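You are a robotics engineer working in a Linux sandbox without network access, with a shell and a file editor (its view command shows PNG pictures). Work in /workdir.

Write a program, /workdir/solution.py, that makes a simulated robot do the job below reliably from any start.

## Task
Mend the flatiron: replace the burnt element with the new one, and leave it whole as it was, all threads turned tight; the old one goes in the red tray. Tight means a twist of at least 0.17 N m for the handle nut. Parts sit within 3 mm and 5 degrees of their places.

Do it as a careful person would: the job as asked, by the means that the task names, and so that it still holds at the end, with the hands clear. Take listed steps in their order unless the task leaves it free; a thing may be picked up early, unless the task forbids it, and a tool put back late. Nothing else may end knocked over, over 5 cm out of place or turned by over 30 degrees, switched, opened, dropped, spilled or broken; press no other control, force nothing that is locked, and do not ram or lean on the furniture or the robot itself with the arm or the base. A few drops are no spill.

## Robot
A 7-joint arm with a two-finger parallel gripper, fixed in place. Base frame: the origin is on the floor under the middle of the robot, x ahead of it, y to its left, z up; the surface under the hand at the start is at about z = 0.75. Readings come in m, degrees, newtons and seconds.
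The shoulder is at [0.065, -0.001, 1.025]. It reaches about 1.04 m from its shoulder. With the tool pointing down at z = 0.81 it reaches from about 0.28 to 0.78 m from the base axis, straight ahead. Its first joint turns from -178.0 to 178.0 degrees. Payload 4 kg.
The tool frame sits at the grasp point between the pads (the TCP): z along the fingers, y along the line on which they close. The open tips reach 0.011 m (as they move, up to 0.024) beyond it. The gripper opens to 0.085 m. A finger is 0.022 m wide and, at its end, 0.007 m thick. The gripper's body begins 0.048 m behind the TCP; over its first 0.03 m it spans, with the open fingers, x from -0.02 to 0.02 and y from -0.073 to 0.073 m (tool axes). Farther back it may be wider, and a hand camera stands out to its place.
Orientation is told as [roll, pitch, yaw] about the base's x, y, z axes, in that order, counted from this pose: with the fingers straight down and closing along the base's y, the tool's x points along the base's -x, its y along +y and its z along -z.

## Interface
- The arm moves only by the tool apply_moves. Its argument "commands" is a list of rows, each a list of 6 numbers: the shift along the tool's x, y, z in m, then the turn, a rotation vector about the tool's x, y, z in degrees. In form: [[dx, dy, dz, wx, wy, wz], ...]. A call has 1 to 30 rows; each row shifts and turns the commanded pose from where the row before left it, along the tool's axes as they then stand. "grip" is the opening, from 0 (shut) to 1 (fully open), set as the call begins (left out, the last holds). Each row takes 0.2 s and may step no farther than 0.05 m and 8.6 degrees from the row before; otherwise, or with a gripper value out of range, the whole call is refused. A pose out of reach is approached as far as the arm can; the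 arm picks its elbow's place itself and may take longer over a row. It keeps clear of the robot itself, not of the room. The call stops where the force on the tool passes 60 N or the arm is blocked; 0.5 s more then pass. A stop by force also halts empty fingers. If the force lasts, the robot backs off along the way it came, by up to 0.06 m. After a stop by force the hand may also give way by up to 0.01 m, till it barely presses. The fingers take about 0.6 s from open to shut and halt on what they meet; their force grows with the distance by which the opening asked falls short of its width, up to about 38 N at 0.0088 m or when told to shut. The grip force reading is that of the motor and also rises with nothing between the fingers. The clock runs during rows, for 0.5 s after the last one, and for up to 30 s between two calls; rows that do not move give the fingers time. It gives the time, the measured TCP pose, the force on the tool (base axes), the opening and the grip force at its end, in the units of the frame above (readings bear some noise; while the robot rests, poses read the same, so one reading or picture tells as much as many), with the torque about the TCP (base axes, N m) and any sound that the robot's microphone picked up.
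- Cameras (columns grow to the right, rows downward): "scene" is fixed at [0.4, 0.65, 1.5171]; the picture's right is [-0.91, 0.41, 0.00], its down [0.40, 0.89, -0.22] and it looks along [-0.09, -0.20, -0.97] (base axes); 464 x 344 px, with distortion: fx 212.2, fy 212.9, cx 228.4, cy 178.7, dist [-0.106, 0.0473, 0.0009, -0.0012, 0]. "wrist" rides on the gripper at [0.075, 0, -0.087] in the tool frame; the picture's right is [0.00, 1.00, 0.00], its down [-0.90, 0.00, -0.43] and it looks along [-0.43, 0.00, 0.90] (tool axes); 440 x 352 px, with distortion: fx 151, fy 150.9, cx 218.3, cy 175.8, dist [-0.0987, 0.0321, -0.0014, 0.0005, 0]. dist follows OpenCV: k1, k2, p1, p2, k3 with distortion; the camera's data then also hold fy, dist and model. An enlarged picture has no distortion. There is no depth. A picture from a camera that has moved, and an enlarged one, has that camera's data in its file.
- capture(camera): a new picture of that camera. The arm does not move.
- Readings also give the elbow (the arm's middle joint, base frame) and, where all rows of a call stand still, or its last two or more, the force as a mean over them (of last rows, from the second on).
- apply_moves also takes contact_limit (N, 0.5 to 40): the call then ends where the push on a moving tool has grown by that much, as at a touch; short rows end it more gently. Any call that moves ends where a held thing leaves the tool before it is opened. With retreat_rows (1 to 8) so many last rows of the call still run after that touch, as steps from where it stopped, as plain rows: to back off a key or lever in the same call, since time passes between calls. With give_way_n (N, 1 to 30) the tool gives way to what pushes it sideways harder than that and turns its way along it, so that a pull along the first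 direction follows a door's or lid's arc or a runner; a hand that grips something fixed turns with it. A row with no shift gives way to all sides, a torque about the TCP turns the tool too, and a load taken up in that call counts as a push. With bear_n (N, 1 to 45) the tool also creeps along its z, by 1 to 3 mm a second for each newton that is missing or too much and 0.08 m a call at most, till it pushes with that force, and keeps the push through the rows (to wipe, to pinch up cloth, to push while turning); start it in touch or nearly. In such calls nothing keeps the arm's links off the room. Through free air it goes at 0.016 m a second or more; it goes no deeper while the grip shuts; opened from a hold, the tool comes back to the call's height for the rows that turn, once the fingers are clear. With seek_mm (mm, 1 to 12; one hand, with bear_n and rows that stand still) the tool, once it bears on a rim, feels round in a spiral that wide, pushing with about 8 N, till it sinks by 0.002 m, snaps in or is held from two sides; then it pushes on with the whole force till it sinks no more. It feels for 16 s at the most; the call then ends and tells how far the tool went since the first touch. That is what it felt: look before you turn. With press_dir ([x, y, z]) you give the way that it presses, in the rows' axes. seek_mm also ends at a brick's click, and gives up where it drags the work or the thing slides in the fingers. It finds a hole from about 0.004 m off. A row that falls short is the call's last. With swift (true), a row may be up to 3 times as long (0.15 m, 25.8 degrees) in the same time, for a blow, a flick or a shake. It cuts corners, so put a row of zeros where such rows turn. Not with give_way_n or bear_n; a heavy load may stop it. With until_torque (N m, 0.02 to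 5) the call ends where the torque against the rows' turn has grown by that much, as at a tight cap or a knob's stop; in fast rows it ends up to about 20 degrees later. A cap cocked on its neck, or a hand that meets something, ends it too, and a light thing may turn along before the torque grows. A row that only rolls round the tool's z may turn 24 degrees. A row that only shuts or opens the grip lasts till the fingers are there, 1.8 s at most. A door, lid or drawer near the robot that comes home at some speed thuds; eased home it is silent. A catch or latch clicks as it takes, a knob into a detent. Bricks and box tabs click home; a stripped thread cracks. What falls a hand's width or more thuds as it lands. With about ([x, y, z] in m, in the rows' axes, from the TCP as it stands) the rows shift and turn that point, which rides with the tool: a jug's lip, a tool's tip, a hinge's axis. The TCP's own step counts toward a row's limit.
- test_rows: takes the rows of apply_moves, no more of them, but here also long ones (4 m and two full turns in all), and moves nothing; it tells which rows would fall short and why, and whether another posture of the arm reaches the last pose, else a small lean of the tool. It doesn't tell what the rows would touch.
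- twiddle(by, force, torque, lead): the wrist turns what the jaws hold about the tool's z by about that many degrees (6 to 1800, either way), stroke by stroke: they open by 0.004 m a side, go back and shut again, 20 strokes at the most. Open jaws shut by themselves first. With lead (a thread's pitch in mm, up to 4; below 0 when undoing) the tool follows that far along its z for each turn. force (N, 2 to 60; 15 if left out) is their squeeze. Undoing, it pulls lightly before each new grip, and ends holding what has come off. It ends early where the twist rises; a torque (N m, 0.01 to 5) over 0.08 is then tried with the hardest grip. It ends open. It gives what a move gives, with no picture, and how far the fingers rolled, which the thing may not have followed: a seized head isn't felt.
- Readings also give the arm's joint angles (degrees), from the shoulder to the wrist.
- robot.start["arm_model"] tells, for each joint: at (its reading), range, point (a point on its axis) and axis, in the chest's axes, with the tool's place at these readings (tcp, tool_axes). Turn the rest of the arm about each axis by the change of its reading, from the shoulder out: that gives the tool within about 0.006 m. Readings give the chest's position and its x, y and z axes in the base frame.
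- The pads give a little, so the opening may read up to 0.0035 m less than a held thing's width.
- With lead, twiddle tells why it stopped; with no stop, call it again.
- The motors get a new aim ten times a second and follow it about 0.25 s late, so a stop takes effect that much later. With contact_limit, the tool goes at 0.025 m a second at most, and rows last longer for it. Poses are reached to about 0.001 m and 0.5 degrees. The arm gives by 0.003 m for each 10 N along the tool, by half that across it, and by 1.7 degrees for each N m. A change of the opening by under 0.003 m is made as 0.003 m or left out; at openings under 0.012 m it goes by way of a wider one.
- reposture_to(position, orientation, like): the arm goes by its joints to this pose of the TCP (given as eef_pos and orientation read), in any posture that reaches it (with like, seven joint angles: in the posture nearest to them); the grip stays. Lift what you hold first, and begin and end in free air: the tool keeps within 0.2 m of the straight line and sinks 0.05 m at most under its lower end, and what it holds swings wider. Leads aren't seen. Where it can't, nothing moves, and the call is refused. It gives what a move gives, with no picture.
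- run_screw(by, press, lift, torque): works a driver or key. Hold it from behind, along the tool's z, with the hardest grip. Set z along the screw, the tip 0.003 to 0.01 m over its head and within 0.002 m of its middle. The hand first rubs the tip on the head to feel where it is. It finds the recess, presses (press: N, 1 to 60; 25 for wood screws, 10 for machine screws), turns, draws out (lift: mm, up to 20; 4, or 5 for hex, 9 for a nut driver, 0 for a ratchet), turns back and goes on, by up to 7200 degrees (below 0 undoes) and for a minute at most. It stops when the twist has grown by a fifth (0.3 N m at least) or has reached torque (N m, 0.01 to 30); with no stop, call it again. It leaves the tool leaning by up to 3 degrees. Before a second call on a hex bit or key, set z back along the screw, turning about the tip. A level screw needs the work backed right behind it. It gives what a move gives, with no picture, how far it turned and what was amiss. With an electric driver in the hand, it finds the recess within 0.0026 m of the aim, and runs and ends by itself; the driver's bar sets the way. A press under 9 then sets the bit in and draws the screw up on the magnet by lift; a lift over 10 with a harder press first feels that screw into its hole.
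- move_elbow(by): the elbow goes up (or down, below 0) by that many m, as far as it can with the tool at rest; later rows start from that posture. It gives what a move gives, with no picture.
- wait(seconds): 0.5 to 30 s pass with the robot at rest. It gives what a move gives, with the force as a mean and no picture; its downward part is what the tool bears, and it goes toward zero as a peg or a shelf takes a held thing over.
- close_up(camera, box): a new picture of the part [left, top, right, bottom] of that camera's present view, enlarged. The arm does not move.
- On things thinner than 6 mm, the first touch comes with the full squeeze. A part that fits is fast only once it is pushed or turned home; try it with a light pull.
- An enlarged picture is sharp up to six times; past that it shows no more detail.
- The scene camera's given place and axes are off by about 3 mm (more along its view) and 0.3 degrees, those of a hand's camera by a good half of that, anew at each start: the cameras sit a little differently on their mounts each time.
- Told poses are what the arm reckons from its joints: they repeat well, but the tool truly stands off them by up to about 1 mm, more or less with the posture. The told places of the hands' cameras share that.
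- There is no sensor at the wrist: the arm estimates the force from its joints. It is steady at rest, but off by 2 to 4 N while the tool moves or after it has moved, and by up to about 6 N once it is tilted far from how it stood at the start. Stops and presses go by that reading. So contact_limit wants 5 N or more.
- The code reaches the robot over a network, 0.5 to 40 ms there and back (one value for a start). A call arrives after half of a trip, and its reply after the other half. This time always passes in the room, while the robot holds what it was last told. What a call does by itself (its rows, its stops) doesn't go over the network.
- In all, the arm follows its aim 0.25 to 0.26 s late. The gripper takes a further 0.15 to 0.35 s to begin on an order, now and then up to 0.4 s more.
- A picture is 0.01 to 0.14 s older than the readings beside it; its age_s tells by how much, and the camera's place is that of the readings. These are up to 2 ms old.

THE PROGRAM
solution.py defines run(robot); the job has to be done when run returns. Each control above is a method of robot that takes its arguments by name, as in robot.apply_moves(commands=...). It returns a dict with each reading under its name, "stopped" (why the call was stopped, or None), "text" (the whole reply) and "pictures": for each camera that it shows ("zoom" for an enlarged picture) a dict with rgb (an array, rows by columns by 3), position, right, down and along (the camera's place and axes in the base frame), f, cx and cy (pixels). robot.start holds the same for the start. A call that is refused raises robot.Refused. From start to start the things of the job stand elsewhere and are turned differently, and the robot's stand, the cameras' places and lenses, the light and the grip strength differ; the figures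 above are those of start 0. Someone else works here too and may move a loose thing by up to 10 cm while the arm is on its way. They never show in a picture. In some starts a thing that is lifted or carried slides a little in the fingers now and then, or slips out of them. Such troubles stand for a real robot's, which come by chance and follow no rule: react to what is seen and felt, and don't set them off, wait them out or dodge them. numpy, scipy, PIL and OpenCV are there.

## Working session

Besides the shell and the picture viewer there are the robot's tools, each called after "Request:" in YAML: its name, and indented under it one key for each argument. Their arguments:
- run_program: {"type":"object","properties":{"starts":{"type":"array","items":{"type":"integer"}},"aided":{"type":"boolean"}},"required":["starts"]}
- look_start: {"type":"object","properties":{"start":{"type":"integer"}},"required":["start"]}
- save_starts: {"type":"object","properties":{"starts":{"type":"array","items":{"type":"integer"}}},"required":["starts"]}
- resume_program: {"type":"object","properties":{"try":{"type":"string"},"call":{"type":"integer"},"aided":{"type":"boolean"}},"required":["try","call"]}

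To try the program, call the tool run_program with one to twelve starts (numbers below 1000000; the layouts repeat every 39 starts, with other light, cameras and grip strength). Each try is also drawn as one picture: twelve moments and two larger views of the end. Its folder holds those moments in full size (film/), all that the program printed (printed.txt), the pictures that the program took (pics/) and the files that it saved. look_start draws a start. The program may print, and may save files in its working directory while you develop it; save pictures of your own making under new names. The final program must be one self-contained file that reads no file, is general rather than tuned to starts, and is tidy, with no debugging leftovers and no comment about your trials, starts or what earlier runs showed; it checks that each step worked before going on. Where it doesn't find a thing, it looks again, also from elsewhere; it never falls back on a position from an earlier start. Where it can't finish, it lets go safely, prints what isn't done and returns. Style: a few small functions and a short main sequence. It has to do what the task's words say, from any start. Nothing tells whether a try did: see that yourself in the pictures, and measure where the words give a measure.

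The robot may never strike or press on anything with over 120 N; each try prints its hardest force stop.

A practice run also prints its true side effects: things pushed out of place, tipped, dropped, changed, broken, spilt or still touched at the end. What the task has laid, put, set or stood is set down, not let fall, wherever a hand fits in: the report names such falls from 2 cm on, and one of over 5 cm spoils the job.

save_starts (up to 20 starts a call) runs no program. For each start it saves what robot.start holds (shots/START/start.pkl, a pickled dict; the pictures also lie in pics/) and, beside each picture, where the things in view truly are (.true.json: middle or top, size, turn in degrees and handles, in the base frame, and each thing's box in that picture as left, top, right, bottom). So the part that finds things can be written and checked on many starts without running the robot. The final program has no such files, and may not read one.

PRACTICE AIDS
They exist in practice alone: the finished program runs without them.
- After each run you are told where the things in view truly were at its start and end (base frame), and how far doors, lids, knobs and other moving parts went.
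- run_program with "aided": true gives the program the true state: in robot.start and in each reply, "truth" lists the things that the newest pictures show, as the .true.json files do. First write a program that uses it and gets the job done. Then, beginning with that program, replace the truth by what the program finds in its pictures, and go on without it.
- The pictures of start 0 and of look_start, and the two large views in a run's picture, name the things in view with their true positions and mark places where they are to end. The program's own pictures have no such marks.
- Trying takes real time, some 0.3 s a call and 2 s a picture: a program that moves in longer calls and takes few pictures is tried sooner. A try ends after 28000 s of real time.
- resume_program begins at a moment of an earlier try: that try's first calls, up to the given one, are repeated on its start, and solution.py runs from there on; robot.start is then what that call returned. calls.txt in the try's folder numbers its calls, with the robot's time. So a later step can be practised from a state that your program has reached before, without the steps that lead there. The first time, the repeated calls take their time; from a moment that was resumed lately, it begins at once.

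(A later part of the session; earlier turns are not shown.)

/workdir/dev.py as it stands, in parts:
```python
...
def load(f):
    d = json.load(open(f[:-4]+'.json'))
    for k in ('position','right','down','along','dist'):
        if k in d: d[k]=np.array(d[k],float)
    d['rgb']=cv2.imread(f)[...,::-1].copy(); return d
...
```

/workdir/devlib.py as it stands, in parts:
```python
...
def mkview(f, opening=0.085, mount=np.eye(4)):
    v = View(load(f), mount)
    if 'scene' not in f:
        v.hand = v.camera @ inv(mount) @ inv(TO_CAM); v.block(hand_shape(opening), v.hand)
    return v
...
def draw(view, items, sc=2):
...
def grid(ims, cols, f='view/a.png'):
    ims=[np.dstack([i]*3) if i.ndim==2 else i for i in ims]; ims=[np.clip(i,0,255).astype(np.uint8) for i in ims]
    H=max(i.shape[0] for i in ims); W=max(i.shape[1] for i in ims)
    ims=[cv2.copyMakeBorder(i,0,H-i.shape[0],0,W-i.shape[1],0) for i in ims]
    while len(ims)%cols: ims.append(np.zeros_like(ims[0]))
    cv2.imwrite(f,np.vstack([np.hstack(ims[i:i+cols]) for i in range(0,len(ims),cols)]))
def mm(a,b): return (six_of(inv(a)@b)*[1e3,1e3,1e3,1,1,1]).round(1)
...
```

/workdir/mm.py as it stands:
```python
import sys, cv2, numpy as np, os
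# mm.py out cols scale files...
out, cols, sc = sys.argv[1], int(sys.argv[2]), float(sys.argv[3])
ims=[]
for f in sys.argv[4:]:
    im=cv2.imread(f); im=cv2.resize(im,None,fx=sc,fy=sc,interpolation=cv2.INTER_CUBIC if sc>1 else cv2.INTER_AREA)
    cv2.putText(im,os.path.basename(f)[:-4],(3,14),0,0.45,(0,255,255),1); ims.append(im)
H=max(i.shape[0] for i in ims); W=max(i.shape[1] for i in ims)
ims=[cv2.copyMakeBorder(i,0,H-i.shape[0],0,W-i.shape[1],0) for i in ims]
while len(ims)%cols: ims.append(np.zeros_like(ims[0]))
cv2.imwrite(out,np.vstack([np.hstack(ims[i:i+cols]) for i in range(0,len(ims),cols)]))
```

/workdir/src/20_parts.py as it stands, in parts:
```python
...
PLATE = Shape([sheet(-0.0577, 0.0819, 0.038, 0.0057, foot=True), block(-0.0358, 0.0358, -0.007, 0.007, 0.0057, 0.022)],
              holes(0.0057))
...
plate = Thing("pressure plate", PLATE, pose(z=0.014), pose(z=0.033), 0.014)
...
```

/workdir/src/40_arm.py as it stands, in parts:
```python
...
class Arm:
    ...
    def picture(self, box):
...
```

```bash
cd /workdir && for r in 012 013 014 ; do echo == $r; tail -n 60 runs/${r}_start12/printed.txt | cut -c1-210; done
```

```text
== 012
## repo | clock: 718.7 | eef_pos: [0.3304, 0.33, 0.8806] | orientation: [0.1, 0.0, 16.0] | force: [-0.2, -1.2, -1.8] | wrist_torque: [0.17, 0.05, -0.09] | opening: 0.0432 | finger_force: 0.1 | joint angles: [31
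# grip t 722.7 [0.3301, 0.329, 0.7777] [0.1, 0.0, 16.0] F [0.1, -0.7, 0.3] M [0.17, 0.02, -0.07] o 0.0243 42.4 q -21.3 122.9 None 
# over t 726.1 [0.486, 0.4439, 0.8804] [0.1, 0.0, 16.0] F [-0.7, -0.9, 0.5] M [0.14, 0.04, -0.09] o 0.0243 42.8 q -24.9 138.1 None 
# on t 727.3 [0.4852, 0.444, 0.873] [0.1, 0.0, 16.0] F [-0.2, 0.4, 0.9] M [0.0, 0.04, -0.12] o 0.0243 43.0 q -24.9 137.8 stopped in row 3: the force on the tool changed by as much a 
   T {'name': 'handle nut', 'centre': [0.486, 0.443, 0.852], 'size': [0.025, 0.025, 0.014], 'yaw': -176.0, 'tilt': 0, 'foot_top_z': [0.845, 0.859]}
   T {'name': 'handle nut', 'centre': [0.369, 0.289, 0.757], 'size': [0.025, 0.025, 0.014], 'yaw': -175.0, 'tilt': 0, 'foot_top_z': [0.75, 0.764]}
# turn t 733.2 [0.4856, 0.4438, 0.8719] [0.1, 0.1, 86.5] F [-1.1, -1.1, -3.8] M [0.05, -0.1, -0.05] o 0.0243 42.0 q 53.9 -114.7 None 
# open t 734.3 [0.4854, 0.4438, 0.8734] [0.1, 0.1, 86.0] F [-0.3, -0.4, -1.3] M [0.11, 0.0, -0.12] o 0.0365 0.0 q 54.0 -115.2 None 
[([0.429, 0.437, 0.799], -174.0, 0, [0.75, 0.847]), ([0.486, 0.443, 0.851], -107.0, 0, [0.844, 0.858]), ([0.369, 0.289, 0.757], -175.0, 0, [0.75, 0.764])]
# back t 739.4 [0.4855, 0.444, 0.8734] [0.2, 0.0, 16.2] F [-0.4, -0.5, -1.8] M [0.11, -0.12, -0.15] o 0.0365 0.1 q -60.2 122.7 None 
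# shut t 741.2 [0.4856, 0.4438, 0.8719] [0.1, 0.0, 16.1] F [-0.1, -1.6, -0.8] M [0.17, -0.05, -0.14] o 0.0248 42.9 q -60.0 122.5 None 
# turn t 748.9 [0.4855, 0.4437, 0.8706] [0.1, -0.1, 86.1] F [1.9, -1.0, -5.7] M [0.17, 0.2, -0.12] o 0.0248 43.0 q 59.6 -112.6 None 
# open t 751.2 [0.4856, 0.444, 0.8683] [0.1, -0.1, 86.2] F [-0.6, -0.4, -0.8] M [0.04, -0.07, -0.09] o 0.0356 0.1 q 59.4 -112.5 None 
[([0.429, 0.437, 0.799], -174.0, 0, [0.75, 0.847]), ([0.486, 0.443, 0.851], -37.0, 0, [0.844, 0.858]), ([0.369, 0.289, 0.757], -175.0, 0, [0.75, 0.764])]
# back t 756.2 [0.486, 0.4434, 0.8722] [0.1, -0.1, 16.4] F [-0.5, -0.7, -0.5] M [0.11, -0.09, -0.12] o 0.0356 0.0 q -68.8 119.8 None 
# shut t 758.0 [0.4848, 0.4438, 0.8712] [0.1, -0.2, 16.3] F [0.3, -0.7, -1.0] M [0.09, 0.02, -0.1] o 0.0248 43.0 q -68.6 119.5 None 
# turn t 763.6 [0.4853, 0.4436, 0.8699] [0.0, 0.1, 86.3] F [-0.6, -0.6, -2.5] M [0.12, -0.18, -0.24] o 0.0248 42.4 q 68.1 -109.5 None 
# open t 765.3 [0.4855, 0.4441, 0.8713] [0.0, 0.1, 86.3] F [0.2, -0.6, -0.5] M [0.15, 0.12, -0.17] o 0.0356 0.1 q 68.1 -109.6 None 
# back t 770.1 [0.4852, 0.4441, 0.8711] [0.2, -0.1, 16.5] F [0.0, -0.1, -0.5] M [0.04, 0.08, -0.03] o 0.0356 0.1 q -61.9 122.1 None 
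# shut t 771.9 [0.4851, 0.4436, 0.8709] [0.2, -0.1, 16.3] F [0.2, 0.9, -0.8] M [0.02, 0.09, -0.02] o 0.0243 42.9 q -61.7 121.9 None 
# turn t 776.7 [0.4855, 0.4437, 0.8695] [0.1, -0.1, 86.1] F [0.3, -0.8, -1.8] M [0.18, -0.18, -0.15] o 0.0243 43.3 q 68.3 -109.5 None 
# open t 777.8 [0.4856, 0.4438, 0.8707] [0.1, -0.1, 86.1] F [0.0, 0.0, -1.6] M [0.02, 0.03, -0.17] o 0.0365 0.0 q 68.2 -109.5 None 
# back t 782.6 [0.4851, 0.4441, 0.8705] [0.3, -0.1, 16.4] F [-0.7, -0.8, -1.9] M [0.1, -0.07, -0.11] o 0.0365 0.1 q -62.2 121.9 None 
# shut t 784.4 [0.4854, 0.4439, 0.8691] [0.3, -0.1, 16.2] F [-0.3, 0.5, -0.9] M [0.09, -0.02, -0.08] o 0.0248 43.3 q -61.9 121.7 None 
# turn t 789.2 [0.4855, 0.4435, 0.8679] [0.0, -0.3, 86.3] F [1.5, 0.2, -0.6] M [0.01, 0.01, -0.07] o 0.0248 42.8 q 68.4 -108.9 None 
# open t 790.1 [0.485, 0.4441, 0.87] [0.0, -0.4, 86.3] F [-0.2, 0.4, -1.2] M [0.01, -0.07, -0.08] o 0.0356 0.0 q 68.3 -109.1 None 
[([0.429, 0.437, 0.799], -174.0, 0, [0.75, 0.847]), ([0.486, 0.443, 0.848], 173.0, 0, [0.841, 0.855]), ([0.369, 0.289, 0.757], -175.0, 0, [0.75, 0.764])]
# back t 795.0 [0.4852, 0.4436, 0.8693] [0.1, -0.2, 16.4] F [0.4, -0.8, -1.7] M [0.21, 0.1, -0.13] o 0.0356 0.1 q -61.8 121.9 None 
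# shut t 796.9 [0.4852, 0.4439, 0.8684] [-0.1, -0.2, 16.3] F [0.2, -1.0, -1.4] M [0.06, 0.01, -0.16] o 0.0248 42.4 q -61.6 121.8 None 
# turn t 802.5 [0.4855, 0.4435, 0.8669] [0.0, -0.1, 86.2] F [0.0, 0.2, -1.6] M [-0.1, 0.01, -0.08] o 0.0248 42.9 q 68.2 -109.2 None 
# open t 803.6 [0.4851, 0.4443, 0.8695] [0.0, -0.2, 86.2] F [1.0, -0.5, -0.7] M [0.12, 0.16, -0.02] o 0.0356 0.1 q 68.2 -109.4 None 
# back t 808.4 [0.4852, 0.4438, 0.8694] [0.1, -0.1, 16.4] F [-0.1, 0.0, -2.4] M [0.04, -0.08, -0.15] o 0.0356 0.0 q -62.1 121.8 None 
# shut t 810.2 [0.485, 0.4436, 0.8674] [0.1, -0.1, 16.2] F [0.5, 0.5, -1.1] M [0.09, -0.01, -0.12] o 0.0243 43.1 q -61.9 121.6 None 
# turn t 815.7 [0.4853, 0.4435, 0.8664] [0.1, -0.2, 86.1] F [0.9, -1.1, -0.6] M [0.09, -0.01, -0.1] o 0.0243 42.5 q 70.1 -108.5 None 
# open t 816.6 [0.4846, 0.4444, 0.8683] [0.1, -0.3, 86.1] F [0.1, -0.2, -1.0] M [0.12, 0.09, -0.11] o 0.0365 0.0 q 70.0 -108.7 None 
# back t 821.4 [0.4847, 0.4436, 0.8681] [0.1, -0.2, 16.4] F [-0.4, 0.7, -1.4] M [-0.08, 0.0, -0.06] o 0.0365 0.0 q -55.3 124.3 None 
# shut t 823.3 [0.4849, 0.4437, 0.8671] [0.1, -0.2, 16.1] F [-0.5, 0.5, -0.3] M [0.05, -0.05, -0.07] o 0.0248 42.8 q -55.1 124.0 None 
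# turn t 827.5 [0.486, 0.4444, 0.8663] [-0.2, 0.3, -134.3] F [-0.1, -0.2, -1.2] M [0.09, -0.01, -0.07] o 0.0248 42.6 q 10.1 4.9 stopped in row 7: the torque grew by the amount asked; the c 
# open t 828.6 [0.486, 0.4443, 0.8663] [-0.2, 0.3, -134.2] F [-0.5, -0.6, -1.1] M [0.03, -0.06, 0.05] o 0.0356 0.0 q 10.0 4.9 None 
[([0.429, 0.437, 0.799], -174.0, 0, [0.75, 0.847]), ([0.486, 0.443, 0.846], 163.0, 0, [0.839, 0.853]), ([0.369, 0.289, 0.757], -175.0, 0, [0.75, 0.764])]
== 013
# shut t 829.8 [0.4859, 0.4448, 0.8665] [-0.2, 0.3, -134.2] F [-0.5, -0.5, -1.1] M [0.02, -0.07, 0.04] o 0.0248 42.7 q 10.0 4.9 None 
# undo t 830.8 [0.4856, 0.4449, 0.8667] [0.1, 0.3, -94.0] F [-1.9, -0.3, -1.0] M [-0.07, -0.31, -0.06] o 0.0248 42.6 q -18.5 30.7 None 
# step t 831.9 [0.4856, 0.4449, 0.8667] [0.1, 0.3, -98.8] F [-1.2, 0.5, -1.4] M [-0.07, -0.19, -0.04] o 0.0248 43.0 q -17.3 26.5 None 
# step t 833.0 [0.4856, 0.4449, 0.8666] [0.1, 0.3, -104.0] F [-0.6, -2.1, -1.6] M [0.3, -0.07, -0.04] o 0.0248 43.6 q -16.1 21.9 None 
# step t 834.1 [0.4857, 0.4449, 0.8666] [0.1, 0.2, -108.9] F [-1.0, -0.1, -1.2] M [0.08, -0.21, -0.05] o 0.0248 42.4 q -14.9 17.5 None 
# step t 835.2 [0.4857, 0.4449, 0.8666] [0.1, 0.2, -113.9] F [-0.3, -1.0, -1.2] M [0.21, -0.14, -0.06] o 0.0248 42.8 q -13.7 13.1 None 
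# step t 836.3 [0.4858, 0.4449, 0.8666] [0.1, 0.2, -119.1] F [-0.4, 0.2, -0.6] M [0.02, -0.13, -0.05] o 0.0248 42.9 q -12.5 8.5 None 
# step t 837.5 [0.4858, 0.4449, 0.8666] [0.1, 0.2, -123.7] F [-0.5, 0.0, -1.1] M [0.06, -0.08, -0.01] o 0.0248 42.8 q -11.4 4.4 None 
# step t 838.6 [0.4859, 0.4448, 0.8665] [0.0, 0.2, -128.8] F [-0.4, -0.7, -0.6] M [-0.04, -0.27, -0.06] o 0.0248 43.0 q -10.3 0.0 None 
# step t 839.7 [0.4859, 0.4448, 0.8665] [0.0, 0.2, -134.0] F [0.2, -0.8, -2.2] M [0.18, 0.06, -0.09] o 0.0248 43.1 q -9.1 -4.6 None 
[([0.429, 0.437, 0.799], -174.0), ([0.486, 0.443, 0.846], 163.0)]
# step t 840.8 [0.486, 0.4447, 0.8665] [0.0, 0.2, -138.6] F [-0.1, -1.1, -2.1] M [0.19, -0.03, -0.04] o 0.0248 42.9 q -8.0 -8.7 None 
# step t 841.9 [0.486, 0.4447, 0.8665] [0.0, 0.1, -143.9] F [0.7, -1.1, -0.8] M [0.11, 0.07, -0.1] o 0.0248 43.0 q -6.8 -13.4 None 
# step t 843.1 [0.486, 0.4447, 0.8664] [0.0, 0.1, -148.6] F [0.2, -1.5, -1.9] M [0.27, 0.02, -0.11] o 0.0248 42.9 q -5.7 -17.5 None 
[([0.429, 0.437, 0.799], -174.0), ([0.486, 0.443, 0.846], 148.0)]
# step t 844.2 [0.4861, 0.4446, 0.8664] [-0.1, 0.1, -153.8] F [-1.5, -0.6, -0.6] M [0.27, -0.2, -0.09] o 0.0248 42.7 q -4.5 -22.1 None 
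# step t 845.3 [0.4861, 0.4446, 0.8664] [0.0, 0.1, -158.8] F [0.2, 0.1, -1.6] M [0.04, 0.07, -0.05] o 0.0248 43.3 q -3.3 -26.5 None 
# step t 846.4 [0.4861, 0.4445, 0.8664] [0.0, 0.1, -163.6] F [-0.9, -0.3, -1.1] M [0.09, -0.06, -0.07] o 0.0248 42.8 q -2.2 -30.8 None 
[([0.429, 0.437, 0.799], -174.0), ([0.486, 0.443, 0.846], 133.0)]
# step t 847.6 [0.4861, 0.4445, 0.8664] [0.0, 0.1, -168.7] F [0.7, 0.0, 0.1] M [0.1, 0.06, -0.04] o 0.0248 42.9 q -1.0 -35.3 None 
# step t 848.7 [0.4861, 0.4444, 0.8664] [0.0, 0.1, -173.8] F [-0.6, 0.3, -1.5] M [-0.11, -0.11, 0.01] o 0.0248 43.1 q 0.2 -39.7 None 
[([0.429, 0.437, 0.799], -174.0), ([0.486, 0.443, 0.846], 123.0)]
clock: 848.7
eef_pos: [0.4861, 0.4444, 0.8664]
orientation: [0.0, 0.1, -173.8]
force: [-0.6, 0.3, -1.5]
mean force: [-0.53, -0.18, -1.27]
wrist_torque: [-0.11, -0.11, 0.01]
opening: 0.0248
finger_force: 43.1
joint angles: [46.2, 50.3, 0.2, 61.7, -0.2, 67.9, -39.7]
elbow: [0.2881, 0.2302, 1.2941]
joints allow a turn about the tool's z of: [160.0, -240.0]
chest position: [0.0, 0.0002, 1.0248]
chest axes: [[1.0, 0.0, 0.0], [0.0, 1.0, 0.0], [0.0, 0.0, 1.0]]
# undo t 850.0 [0.4855, 0.4438, 0.8667] [0.2, 0.0, -113.8] F [-2.6, -2.4, -1.0] M [-0.14, -0.18, -0.2] o 0.0243 42.7 q -42.5 -0.6 None 
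[([0.429, 0.437, 0.799], -174.0), ([0.486, 0.443, 0.846], 172.0)]
clock: 861.9
eef_pos: [0.4857, 0.4441, 0.8661]
orientation: [0.5, -0.5, 46.1]
force: [-0.5, -0.1, -1.3]
mean force: [-0.49, -0.05, -1.21]
wrist_torque: [0.04, -0.07, -0.02]
opening: 0.0365
finger_force: 0.1
joint angles: [57.2, 51.2, 25.2, 63.2, -21.3, 69.3, -167.0]
elbow: [0.2442, 0.2741, 1.2872]
chest position: [0.0, 0.0002, 1.0248]
chest axes: [[1.0, 0.0, 0.0], [0.0, 1.0, 0.0], [0.0, 0.0, 1.0]]
fingers rolled: 200.0
strokes: 2
[([0.429, 0.437, 0.799], -174.0), ([0.486, 0.443, 0.846], 59.0)]
== 014
# shut t 831.5 [0.486, 0.4435, 0.8661] [0.2, 0.2, -34.2] F [-0.4, -1.9, -0.2] M [0.03, 0.15, -0.04] o 0.0243 42.7 q -59.4 72.3 None 
0 [0.1, 0.2, -43.7] [0.06, 0.03, 0.0] [-1.7, -4.1, -0.4] 0.0243 [-174.0, 153.0]
1 [0.0, 0.1, -53.6] [0.03, -0.03, -0.03] [-1.2, -3.1, -0.5] 0.0243 [-174.0, 143.0]
2 [0.1, 0.0, -63.5] [0.05, 0.0, -0.02] [-1.2, -4.2, -0.4] 0.0243 [-174.0, 133.0]
3 [-0.1, 0.1, -73.5] [0.06, -0.02, -0.06] [-1.6, -3.5, 0.1] 0.0243 [-174.0, 123.0]
4 [-0.2, 0.2, -83.4] [0.09, -0.01, -0.02] [-2.1, -3.0, -0.3] 0.0243 [-174.0, 114.0]
5 [-0.2, 0.1, -93.7] [0.06, -0.04, -0.03] [-1.2, -1.9, -1.1] 0.0243 [-174.0, 104.0]
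6 [-0.2, 0.2, -103.4] [0.2, 0.14, 0.08] [-1.7, -2.4, -1.4] 0.0243 [-174.0, 94.0]
7 [-0.4, 0.1, -113.7] [0.06, 0.04, 0.06] [-1.4, -2.4, -2.4] 0.0243 [-174.0, 84.0]
8 [-0.3, 0.1, -123.5] [0.23, 0.08, 0.02] [-1.8, -3.0, -2.0] 0.0243 [-174.0, 75.0]
9 [-0.3, 0.1, -133.4] [0.37, 0.27, 0.17] [0.1, -1.4, -4.7] 0.0243 [-174.0, 66.0]
10 [-0.3, 0.0, -143.5] [0.36, 0.21, 0.25] [0.0, 0.7, -3.8] 0.0248 [-174.0, 61.0]
11 [-0.4, 0.0, -153.8] [0.03, -0.04, -0.05] [0.4, -0.8, -3.3] 0.0248 [-174.0, 61.0]
12 [-0.2, 0.1, -163.8] [0.03, -0.04, -0.02] [-0.6, -1.2, -2.3] 0.024 [-174.0, 60.0]
13 [-0.2, 0.1, -173.5] [0.23, 0.09, 0.2] [-0.2, -1.3, -1.7] 0.0248 [-174.0, 59.0]
14 [-0.2, 0.1, 176.2] [0.01, -0.04, -0.07] [0.0, -1.3, -1.6] 0.0248 [-174.0, 59.0]
15 [-0.1, 0.0, 166.1] [-0.02, -0.08, -0.13] [-1.0, -3.5, -2.2] 0.0243 [-174.0, 59.0]
16 [0.0, -0.1, 156.8] [0.3, 0.2, 0.14] [-1.0, -3.7, -1.9] 0.0248 [-174.0, 58.0]
17 [-0.1, -0.2, 146.4] [0.01, 0.02, -0.06] [-1.9, -0.8, -0.2] 0.0248 [-174.0, 57.0]
18 [0.0, -0.3, 136.1] [-0.21, -0.18, -0.23] [-1.2, 0.5, -0.1] 0.0243 [-174.0, 58.0]
19 [-0.2, -0.2, 126.7] [0.29, 0.14, 0.06] [-0.3, -0.7, -0.9] 0.0243 [-174.0, 56.0]
0 [0.0, 0.0, 135.3] [-0.45, -0.29, -0.26] [-1.9, -1.4, 1.5] 0.0243 [-174.0, 58.0]
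1 [-0.1, 0.1, 145.0] [-0.49, -0.32, -0.25] [1.3, 0.8, 0.1] 0.0243 [-174.0, 67.0]
2 [-0.2, 0.1, 155.5] [-0.49, -0.28, -0.2] [2.0, -1.5, -1.3] 0.0243 [-174.0, 77.0]
3 [-0.3, 0.1, 165.7] [-0.4, -0.19, -0.17] [2.5, -0.8, -0.8] 0.0243 [-174.0, 87.0]
4 [-0.3, 0.3, 175.4] [-0.36, -0.24, -0.21] [2.5, -1.3, -2.0] 0.0243 [-174.0, 97.0]
5 [-0.3, 0.3, -174.5] [-0.25, -0.14, -0.09] [0.5, -0.3, -0.6] 0.0243 [-174.0, 107.0]
6 [-0.2, 0.3, -164.3] [-0.35, -0.27, -0.23] [0.4, 0.1, 0.7] 0.0243 [-174.0, 117.0]
7 [-0.2, 0.2, -154.2] [-0.21, -0.2, -0.12] [2.9, 3.1, -0.3] 0.0243 [-174.0, 127.0]
clock: 925.9
eef_pos: [0.4871, 0.4455, 0.8677]
orientation: [-0.5, 0.2, -139.0]
force: [-0.8, -1.2, -2.1]
mean force: [-0.76, -1.22, -2.11]
wrist_torque: [0.14, -0.03, -0.19]
opening: 0.0373
finger_force: 0.1
joint angles: [30.8, 55.4, -36.6, 60.5, 30.5, 72.5, -22.5]
elbow: [0.3591, 0.17, 1.2668]
chest position: [0.0, 0.0002, 1.0248]
chest axes: [[1.0, 0.0, 0.0], [0.0, 1.0, 0.0], [0.0, 0.0, 1.0]]
fingers rolled: 28.0
strokes: 2
stopped: the twist at the wrist rose to the torque asked for
[-174.0, 88.0]
```

```bash
cd /workdir && ls runs/018_start59/pics | grep png | tr '\n' ' ' | head -c 3000; echo; grep -n "#62[0-4] \|#61[89] " runs/018_start59/moves.txt | cut -c1-200
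```

```text
000_scene.png 000_wrist.png 004_zoom.png 007_zoom.png 011_zoom.png 014_zoom.png 016_zoom.png 019_zoom.png 021_zoom.png 031_zoom.png 039_zoom.png 046_zoom.png 054_zoom.png 062_zoom.png 069_zoom.png 077_zoom.png 086_zoom.png 095_zoom.png 104_zoom.png 112_zoom.png 115_zoom.png 123_zoom.png 125_zoom.png 128_zoom.png 132_zoom.png 135_zoom.png 138_zoom.png 147_zoom.png 154_zoom.png 160_zoom.png 167_zoom.png 174_zoom.png 180_zoom.png 187_zoom.png 196_zoom.png 204_zoom.png 213_zoom.png 221_zoom.png 223_zoom.png 230_zoom.png 233_zoom.png 236_zoom.png 239_zoom.png 242_zoom.png 245_zoom.png 252_zoom.png 254_zoom.png 262_zoom.png 264_zoom.png 271_zoom.png 274_zoom.png 281_zoom.png 283_zoom.png 291_zoom.png 293_zoom.png 300_zoom.png 302_zoom.png 310_zoom.png 312_zoom.png 314_zoom.png 321_zoom.png 324_zoom.png 330_zoom.png 332_zoom.png 334_zoom.png 343_zoom.png 345_zoom.png 351_zoom.png 353_zoom.png 355_zoom.png 364_zoom.png 366_zoom.png 372_zoom.png 374_zoom.png 376_zoom.png 385_zoom.png 387_zoom.png 393_zoom.png 395_zoom.png 397_zoom.png 406_zoom.png 408_zoom.png 414_zoom.png 416_zoom.png 418_zoom.png 429_zoom.png 437_zoom.png 445_zoom.png 454_zoom.png 462_zoom.png 470_zoom.png 479_zoom.png 487_zoom.png 495_zoom.png 504_zoom.png 512_zoom.png 520_zoom.png 529_zoom.png 538_zoom.png 541_zoom.png 544_zoom.png 547_zoom.png 549_zoom.png 552_zoom.png 558_zoom.png 560_zoom.png 562_zoom.png 572_zoom.png 580_zoom.png 589_zoom.png 597_zoom.png 605_zoom.png 614_zoom.png 622_zoom.png 630_zoom.png 638_zoom.png 647_zoom.png 655_zoom.png 663_zoom.png 671_zoom.png 681_zoom.png 684_zoom.png 687_zoom.png 690_zoom.png 692_zoom.png 
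618:#618 close_up {'camera': 'wrist', 'box': [162, 158, 272, 246]}
619:933.2 #619 apply_moves n1 {} p[0.4749, 0.2333, 0.8647] o[0.1, 0.4, -50.5] F[0.5, 0.3, -1.2] M[0.03, 0.07, -0.01] w0.0366 q3 -74.6 q7 53.1  
620:934.3 #620 apply_moves n1 {'grip': 0.0} p[0.4761, 0.2342, 0.8652] o[0.2, 0.4, -50.5] F[3.1, 3.0, -0.3] M[-0.04, -0.05, -0.04] w0.0248 q3 -74.6 q7 53.2  
621:937.6 #621 apply_moves n10 {'until_torque': 0.5} p[0.4742, 0.2337, 0.864] o[-0.2, -0.1, 109.7] F[-1.2, -0.3, 0.4] M[0.11, -0.17, 0.2] w0.0244 q3 65.9 q7 -58.0  
622:938.9 #622 wait n0 {'seconds': 0.8} p[0.4743, 0.2337, 0.8639] o[0.0, -0.1, 109.6] F[-1.1, 0.4, 0.1] M[0.08, 0.19, 0.16] w0.0244 q3 65.8 q7 -58.2  
623:940.2 #623 apply_moves n1 {'grip': 0.4294117647058824} p[0.4744, 0.2336, 0.8649] o[0.0, -0.1, 109.6] F[-1.0, -0.6, 1.1] M[0.11, -0.26, -0.12] w0.0359 q3 65.9 q7 -58.2  
624:941.5 #624 wait n0 {'seconds': 0.8} p[0.4742, 0.2336, 0.8648] o[0.0, -0.1, 109.6] F[-1.0, -0.5, 1.0] M[0.1, -0.25, -0.12] w0.0359 q3 65.9 q7 -58.2  
```

```bash
cd /workdir/runs/018_start59/pics && python3 /workdir/mm.py /workdir/view/a.png 3 1 021_zoom.png 031_zoom.png 104_zoom.png 112_zoom.png 123_zoom.png 418_zoom.png 671_zoom.png 681_zoom.png 343_zoom.png; python3 -c "
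import cv2; print(cv2.imread('031_zoom.png').shape)"
```

```text
(351, 440, 3)
```

View /workdir/view/a.png

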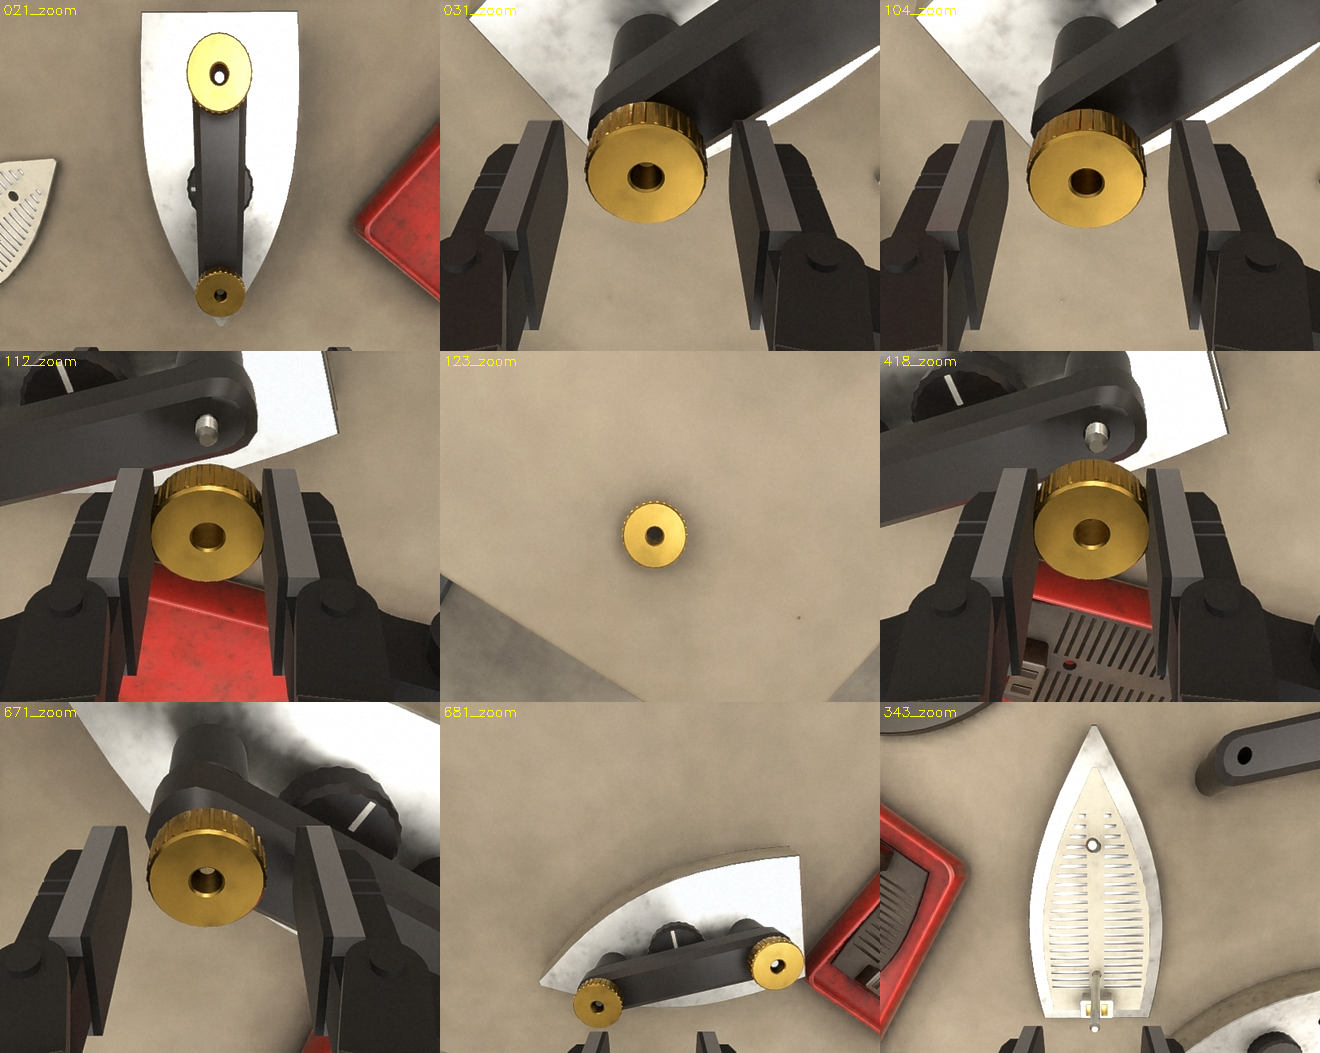

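```bash
cd /workdir && cat > fitsview.py <<'E'
from devlib import *
def fits(run):
    """Pairs each logged fit with its picture."""
    S=pickle.load(open(run+'/state.pkl','rb'))
    calls=[int(l.split()[0][1:]) for l in open(run+'/moves.txt') if 'close_up' in l]
    pics=dict(zip(calls,sorted(glob.glob(run+'/pics/*zoom.png'),key=lambda f:int(os.path.basename(f).split('_')[0]))))
    out=[]
    for n,kind,start,end,score,mount,opening,held,hold,stack in S['fits']:
        if n in pics: out.append(dict(n=n,kind=kind[0] if kind else '',start=start,end=end,score=score,mount=mount,opening=opening,held=held,hold=hold,stack=stack,f=pics[n]))
    return out
T={t.name:t for t in [iron,tray,burnt,fresh,plate,hood,handle]+nuts}
def view_of(x): return mkview(x['f'],x['opening'],x['mount'])
E
cat > t8.py <<'E'
from fitsview import *
ims=[]
for r in ('44','59','41'):
    for x in fits('runs/018_start'+r):
        if x['kind']=='PINCHED' and x['held']=='pressure plate':
            v=view_of(x); ims.append(draw(v,[(PLATE,x['end'])],1.4)); print(r,x['n'],x['score'],mm(inv(plate.grip),inv(v.hand)@x['end']))
grid(ims[:9],3)
E
python3 t8.py
```

```text
44 230 0.6862745098039216 [-1.  -0.  -1.8 -0.3  4.6 -0.1]
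44 232 0.6113744075829384 [-0.4  0.2  0.1  0.   2.2  0.1]
44 288 0.6157407407407407 [-0.2  0.4  0.3  0.  -0.6  0.5]
44 292 0.5317073170731708 [-0.5  0.1 -1.3 -0.1 -0.5  0.1]
59 253 0.7311320754716981 [-0.3 -0.7 -1.1  0.2  3.  -0.4]
59 255 0.7830188679245284 [-0.4 -0.5 -1.3  0.5  4.4 -0.2]
59 310 0.6617647058823529 [ 0.3 -0.5  2.2  0.4 -1.9 -0.2]
59 314 0.6208530805687204 [ 0.4 -0.6  0.6  0.3 -1.1 -0.1]
41 240 0.5849056603773585 [-0.9  0.3 -1.2 -0.1  4.6  0.3]
41 242 0.7788461538461539 [-0.6  0.2 -1.6  0.2  4.9 -0.1]
41 297 0.7294685990338164 [-0.6  0.2 -1.4  0.2  3.8  0. ]
41 301 0.6778846153846154 [-0.7  0.2 -1.7 -0.1  4.8 -0.1]
```

View /workdir/view/a.png

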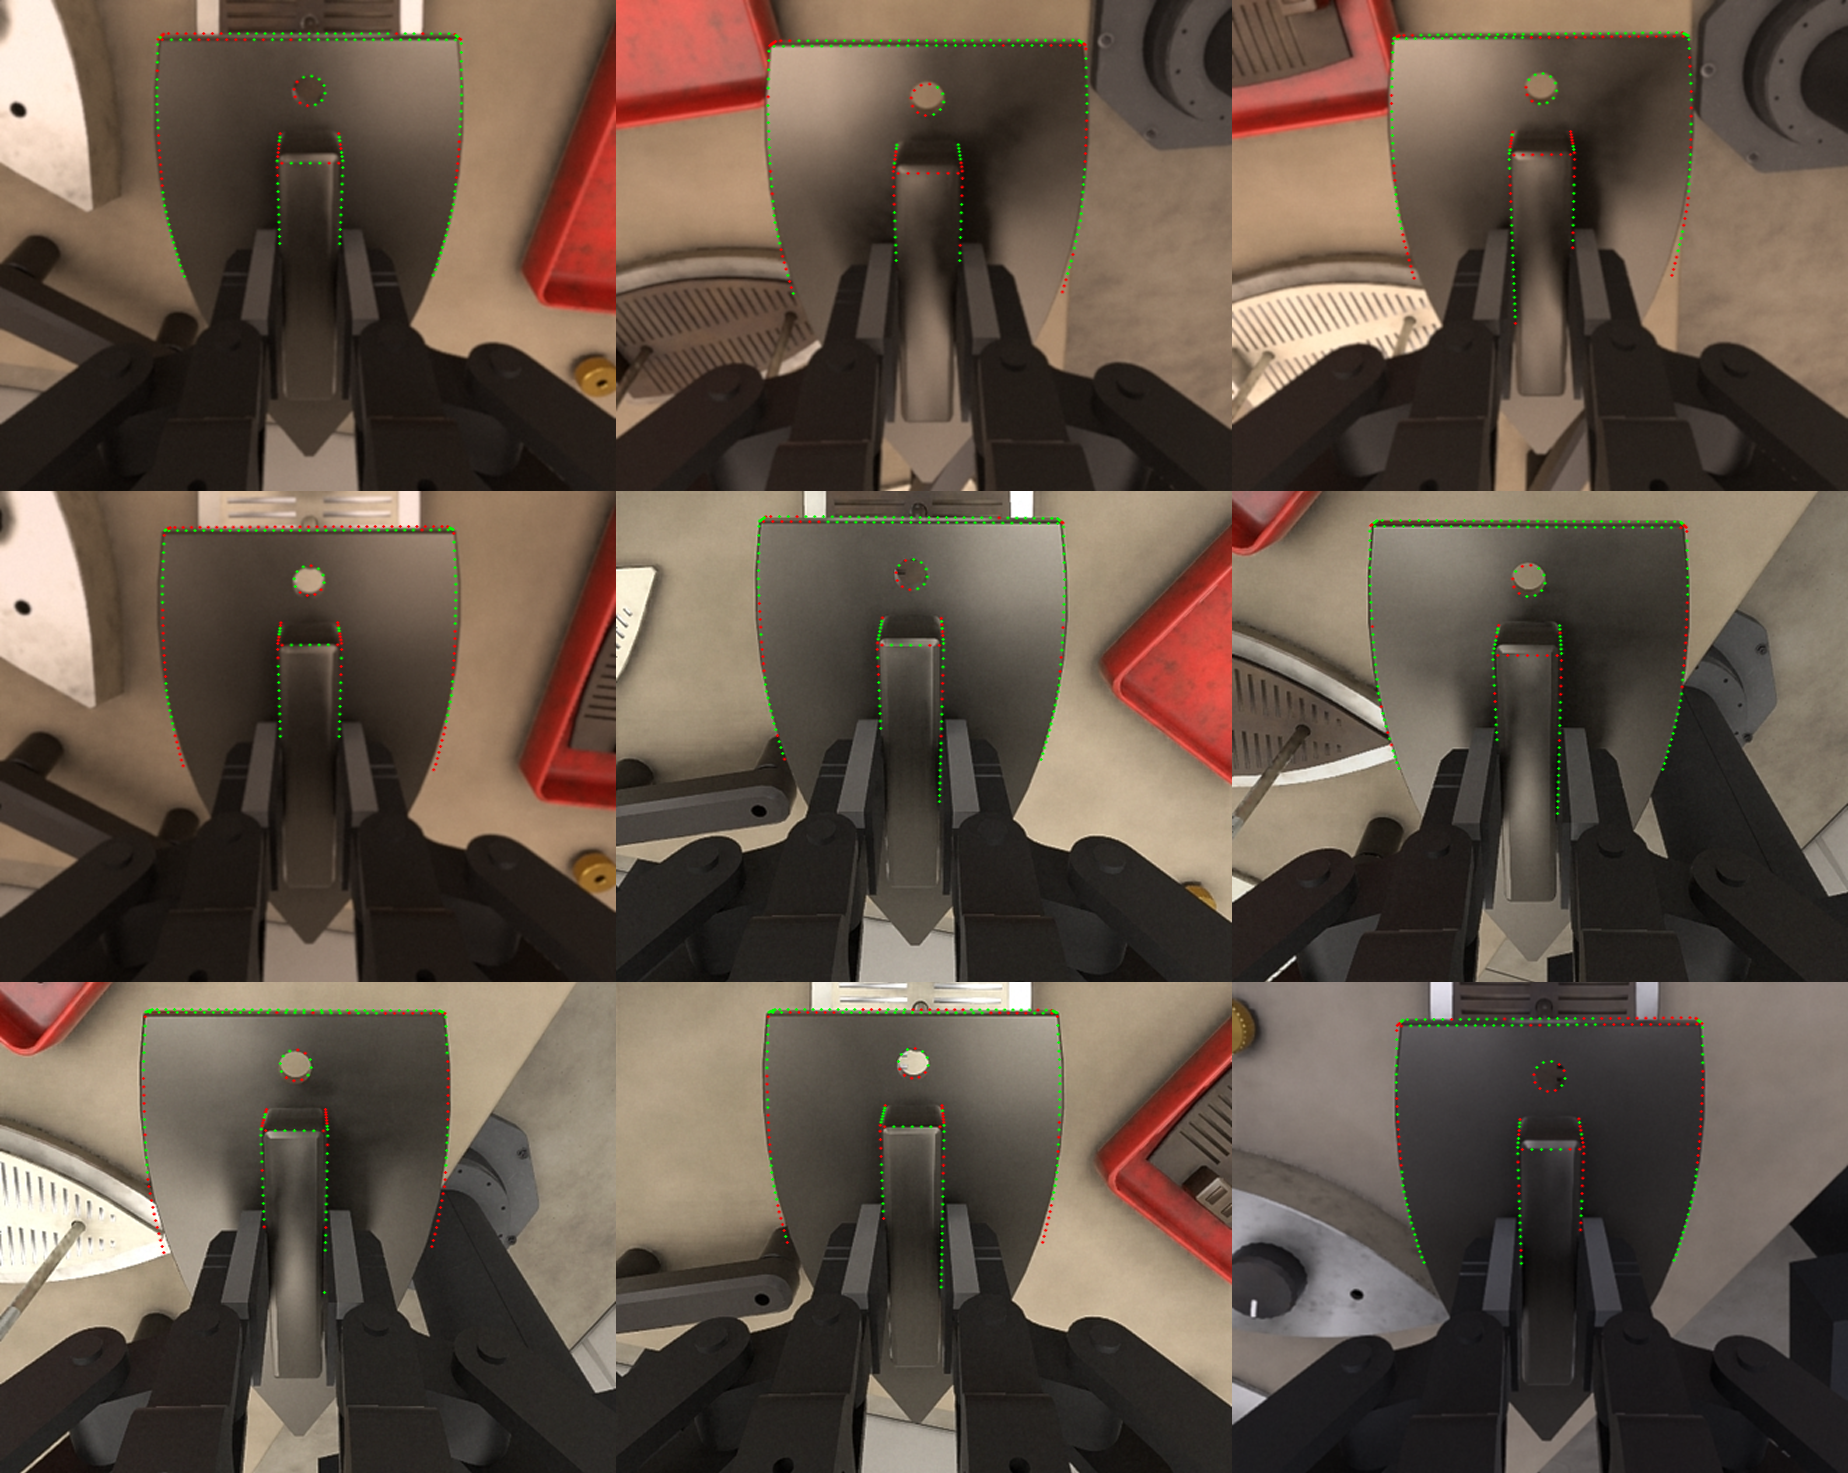

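```bash
cd /workdir && cat calib_shapes.py; cat > t9.py <<'E'
from fitsview import *
ims=[]
for r in ('59',):
    for x in fits('runs/018_start'+r):
        if x['kind']=='PINCHED' and x['n'] in (91,217,235,253,271,290) or x['n'] in (25,262,304):
            v=view_of(x); im=v.rgb[...,::-1].copy(); im[v.open==0]=im[v.open==0]*[1,1,1.8]+[0,0,30]; ims.append(cv2.resize(im,None,fx=1.4,fy=1.4))
grid(ims[:9],3)
E
python3 t9.py
```

```text
from t1 import *
import importlib
keys=list(P0); P=dict(P0)
if glob.glob('P.json'): P.update(json.load(open('P.json')))
tight=dict(w3=.00005,s_n=.0002,e_n=.0002,p_n=.0002,t_n=.0005,s_w=.0001,e_w=.0001,p_w=.0001,s_h=.0002,e_h=.0002,kh=.0002,rh=.0002,t_h=.0002,d_h=.0002,stud_top=.0003,g_r=.0001,stud_z=.0005)
def H(r,n,o): return (R(r,n),o)
sets+= [('element',pose(0.4395,0.439,0.853,-174.5),[H(11,188,.026)],1),('element',pose(0.4395,0.439,0.86,-174),[H(10,155,.026)],1),
 ('plate',pose(0.4395,0.4393,0.8515,-174),[H(11,201,.014)],1),('hood',pose(0.4402,0.4386,0.853,-173.7),[H(11,215,.04)],1),('handle',pose(0.4398,0.4392,0.8515,-173.6),[H(11,228,.024)],1),
 (('sole','element','plate'),I,[H(11,203,.014)]),(('sole','hood'),I,[H(11,217,.04)]),(('sole','hood','handle'),I,[H(11,230,.024)]),
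 (('sole','hood','handle','nut'),I,[H(6,3,.0425)]),('nut',pose(0.4852,0.4443,0.890,0),[H(6,19,.025)],1)]
views=[[mkview(*f) for f in s[2]] for s in sets]
poses=[s[1] for s in sets]; mount=np.array([-.0003,.0016,.0015,0,0,0])
def shp(S,n): return S[n] if isinstance(n,str) else stack(S,n)
def alledges(sh,eye): return np.vstack([sh.edges]+[e for so in sh.solids for e in so.flanks(eye)])
for it,px in enumerate((4,3,2.5,2,2,1.5,1.5)):
    S=shapes(P); SS=[shapes({**P,k:P[k]+2e-6}) for k in keys]
    n=len(keys)+6+6*len(sets); A=np.zeros((n,n)); b=np.zeros(n); tot=[]
    for i,s in enumerate(sets):
        sh=shp(S,s[0]); shs=[shp(x,s[0]) for x in SS]; at=poses[i]
        for v in views[i]:
            cam=v.camera@nudge(mount); eye=carried(inv(at),cam[:3,3]); E=alledges(sh,eye)
            m=~sh.hides(E[:,:3],eye)&v.shows(carried(at,E[:,:3])); e=E[m]
            nrm,off,w=v.match(e,at,cam,px); uv=v.project(carried(at,e[:,:3]),cam)
            J=np.zeros((n,len(e))); f=lambda pts,a=at,c=cam:((v.project(carried(a,pts),c)-uv)*nrm).sum(1)
            for j,x in enumerate(shs):
                E2=alledges(x,eye)
                if E2.shape==E.shape: J[j]=f(E2[m][:,:3])/2e-6
            for j in range(6):
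                d=np.diag(UNITS)[j]; J[len(keys)+j]=f(e[:,:3],at,v.camera@nudge(mount+d))/UNITS[j]; J[len(keys)+6+6*i+j]=f(e[:,:3],at@nudge(d))/UNITS[j]
            J[:len(keys)]=np.where(abs(J[:len(keys)])>2e4,0,J[:len(keys)])
            tot.append(((w>0)&(abs(off)<1.2)).mean()); w=w/(1+(2*off/px)**2)/4; A+=(J*w)@J.T; b+=(J*w)@off
    pri=np.r_[[tight.get(k,.002) for k in keys],[.0015]*3,[.2]*3,np.concatenate([[.005,.005,.003,1,1,3] if len(s)>3 else [.005,.005,.0003,.1,.1,3] for s in sets])]**-2.
    cur=np.r_[[P[k]-P0[k] for k in keys],mount,np.concatenate([six_of(inv(s[1])@p) for s,p in zip(sets,poses)])]
    d=np.linalg.solve(A+np.diag(pri),b-pri*cur)
    for j,k in enumerate(keys): P[k]+=d[j]
    mount=mount+d[len(keys):len(keys)+6]; poses=[p@nudge(d[len(keys)+6+6*i:][:6]) for i,p in enumerate(poses)]
    print(it,np.mean(tot),(mount*[1e3,1e3,1e3,1,1,1]).round(2))
print({k:round(float(v)*1e3,1) for k,v in P.items()}); json.dump(P,open('P.json','w'))
for s,p in zip(sets,poses): print(s[0],(six_of(inv(s[1])@p)*[1e3,1e3,1e3,1,1,1]).round(1))
S=shapes(P); ims=[]
print((np.array([P['w%d'%i] for i in range(12)])/.04).round(3))
for i in (0,2,5,6,7,10,11,19,20):
    v=views[i][-1]; v.camera=v.camera@nudge(mount); im=draw(v,[(shp(S,sets[i][0]),poses[i])]); c=(v.project(poses[i][:3,3])*2).astype(int); x,y=np.clip(c[0]-300,0,280),np.clip(c[1]-260,0,254); ims.append(im[y:y+450,x:x+600])
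grid(ims,3)
```

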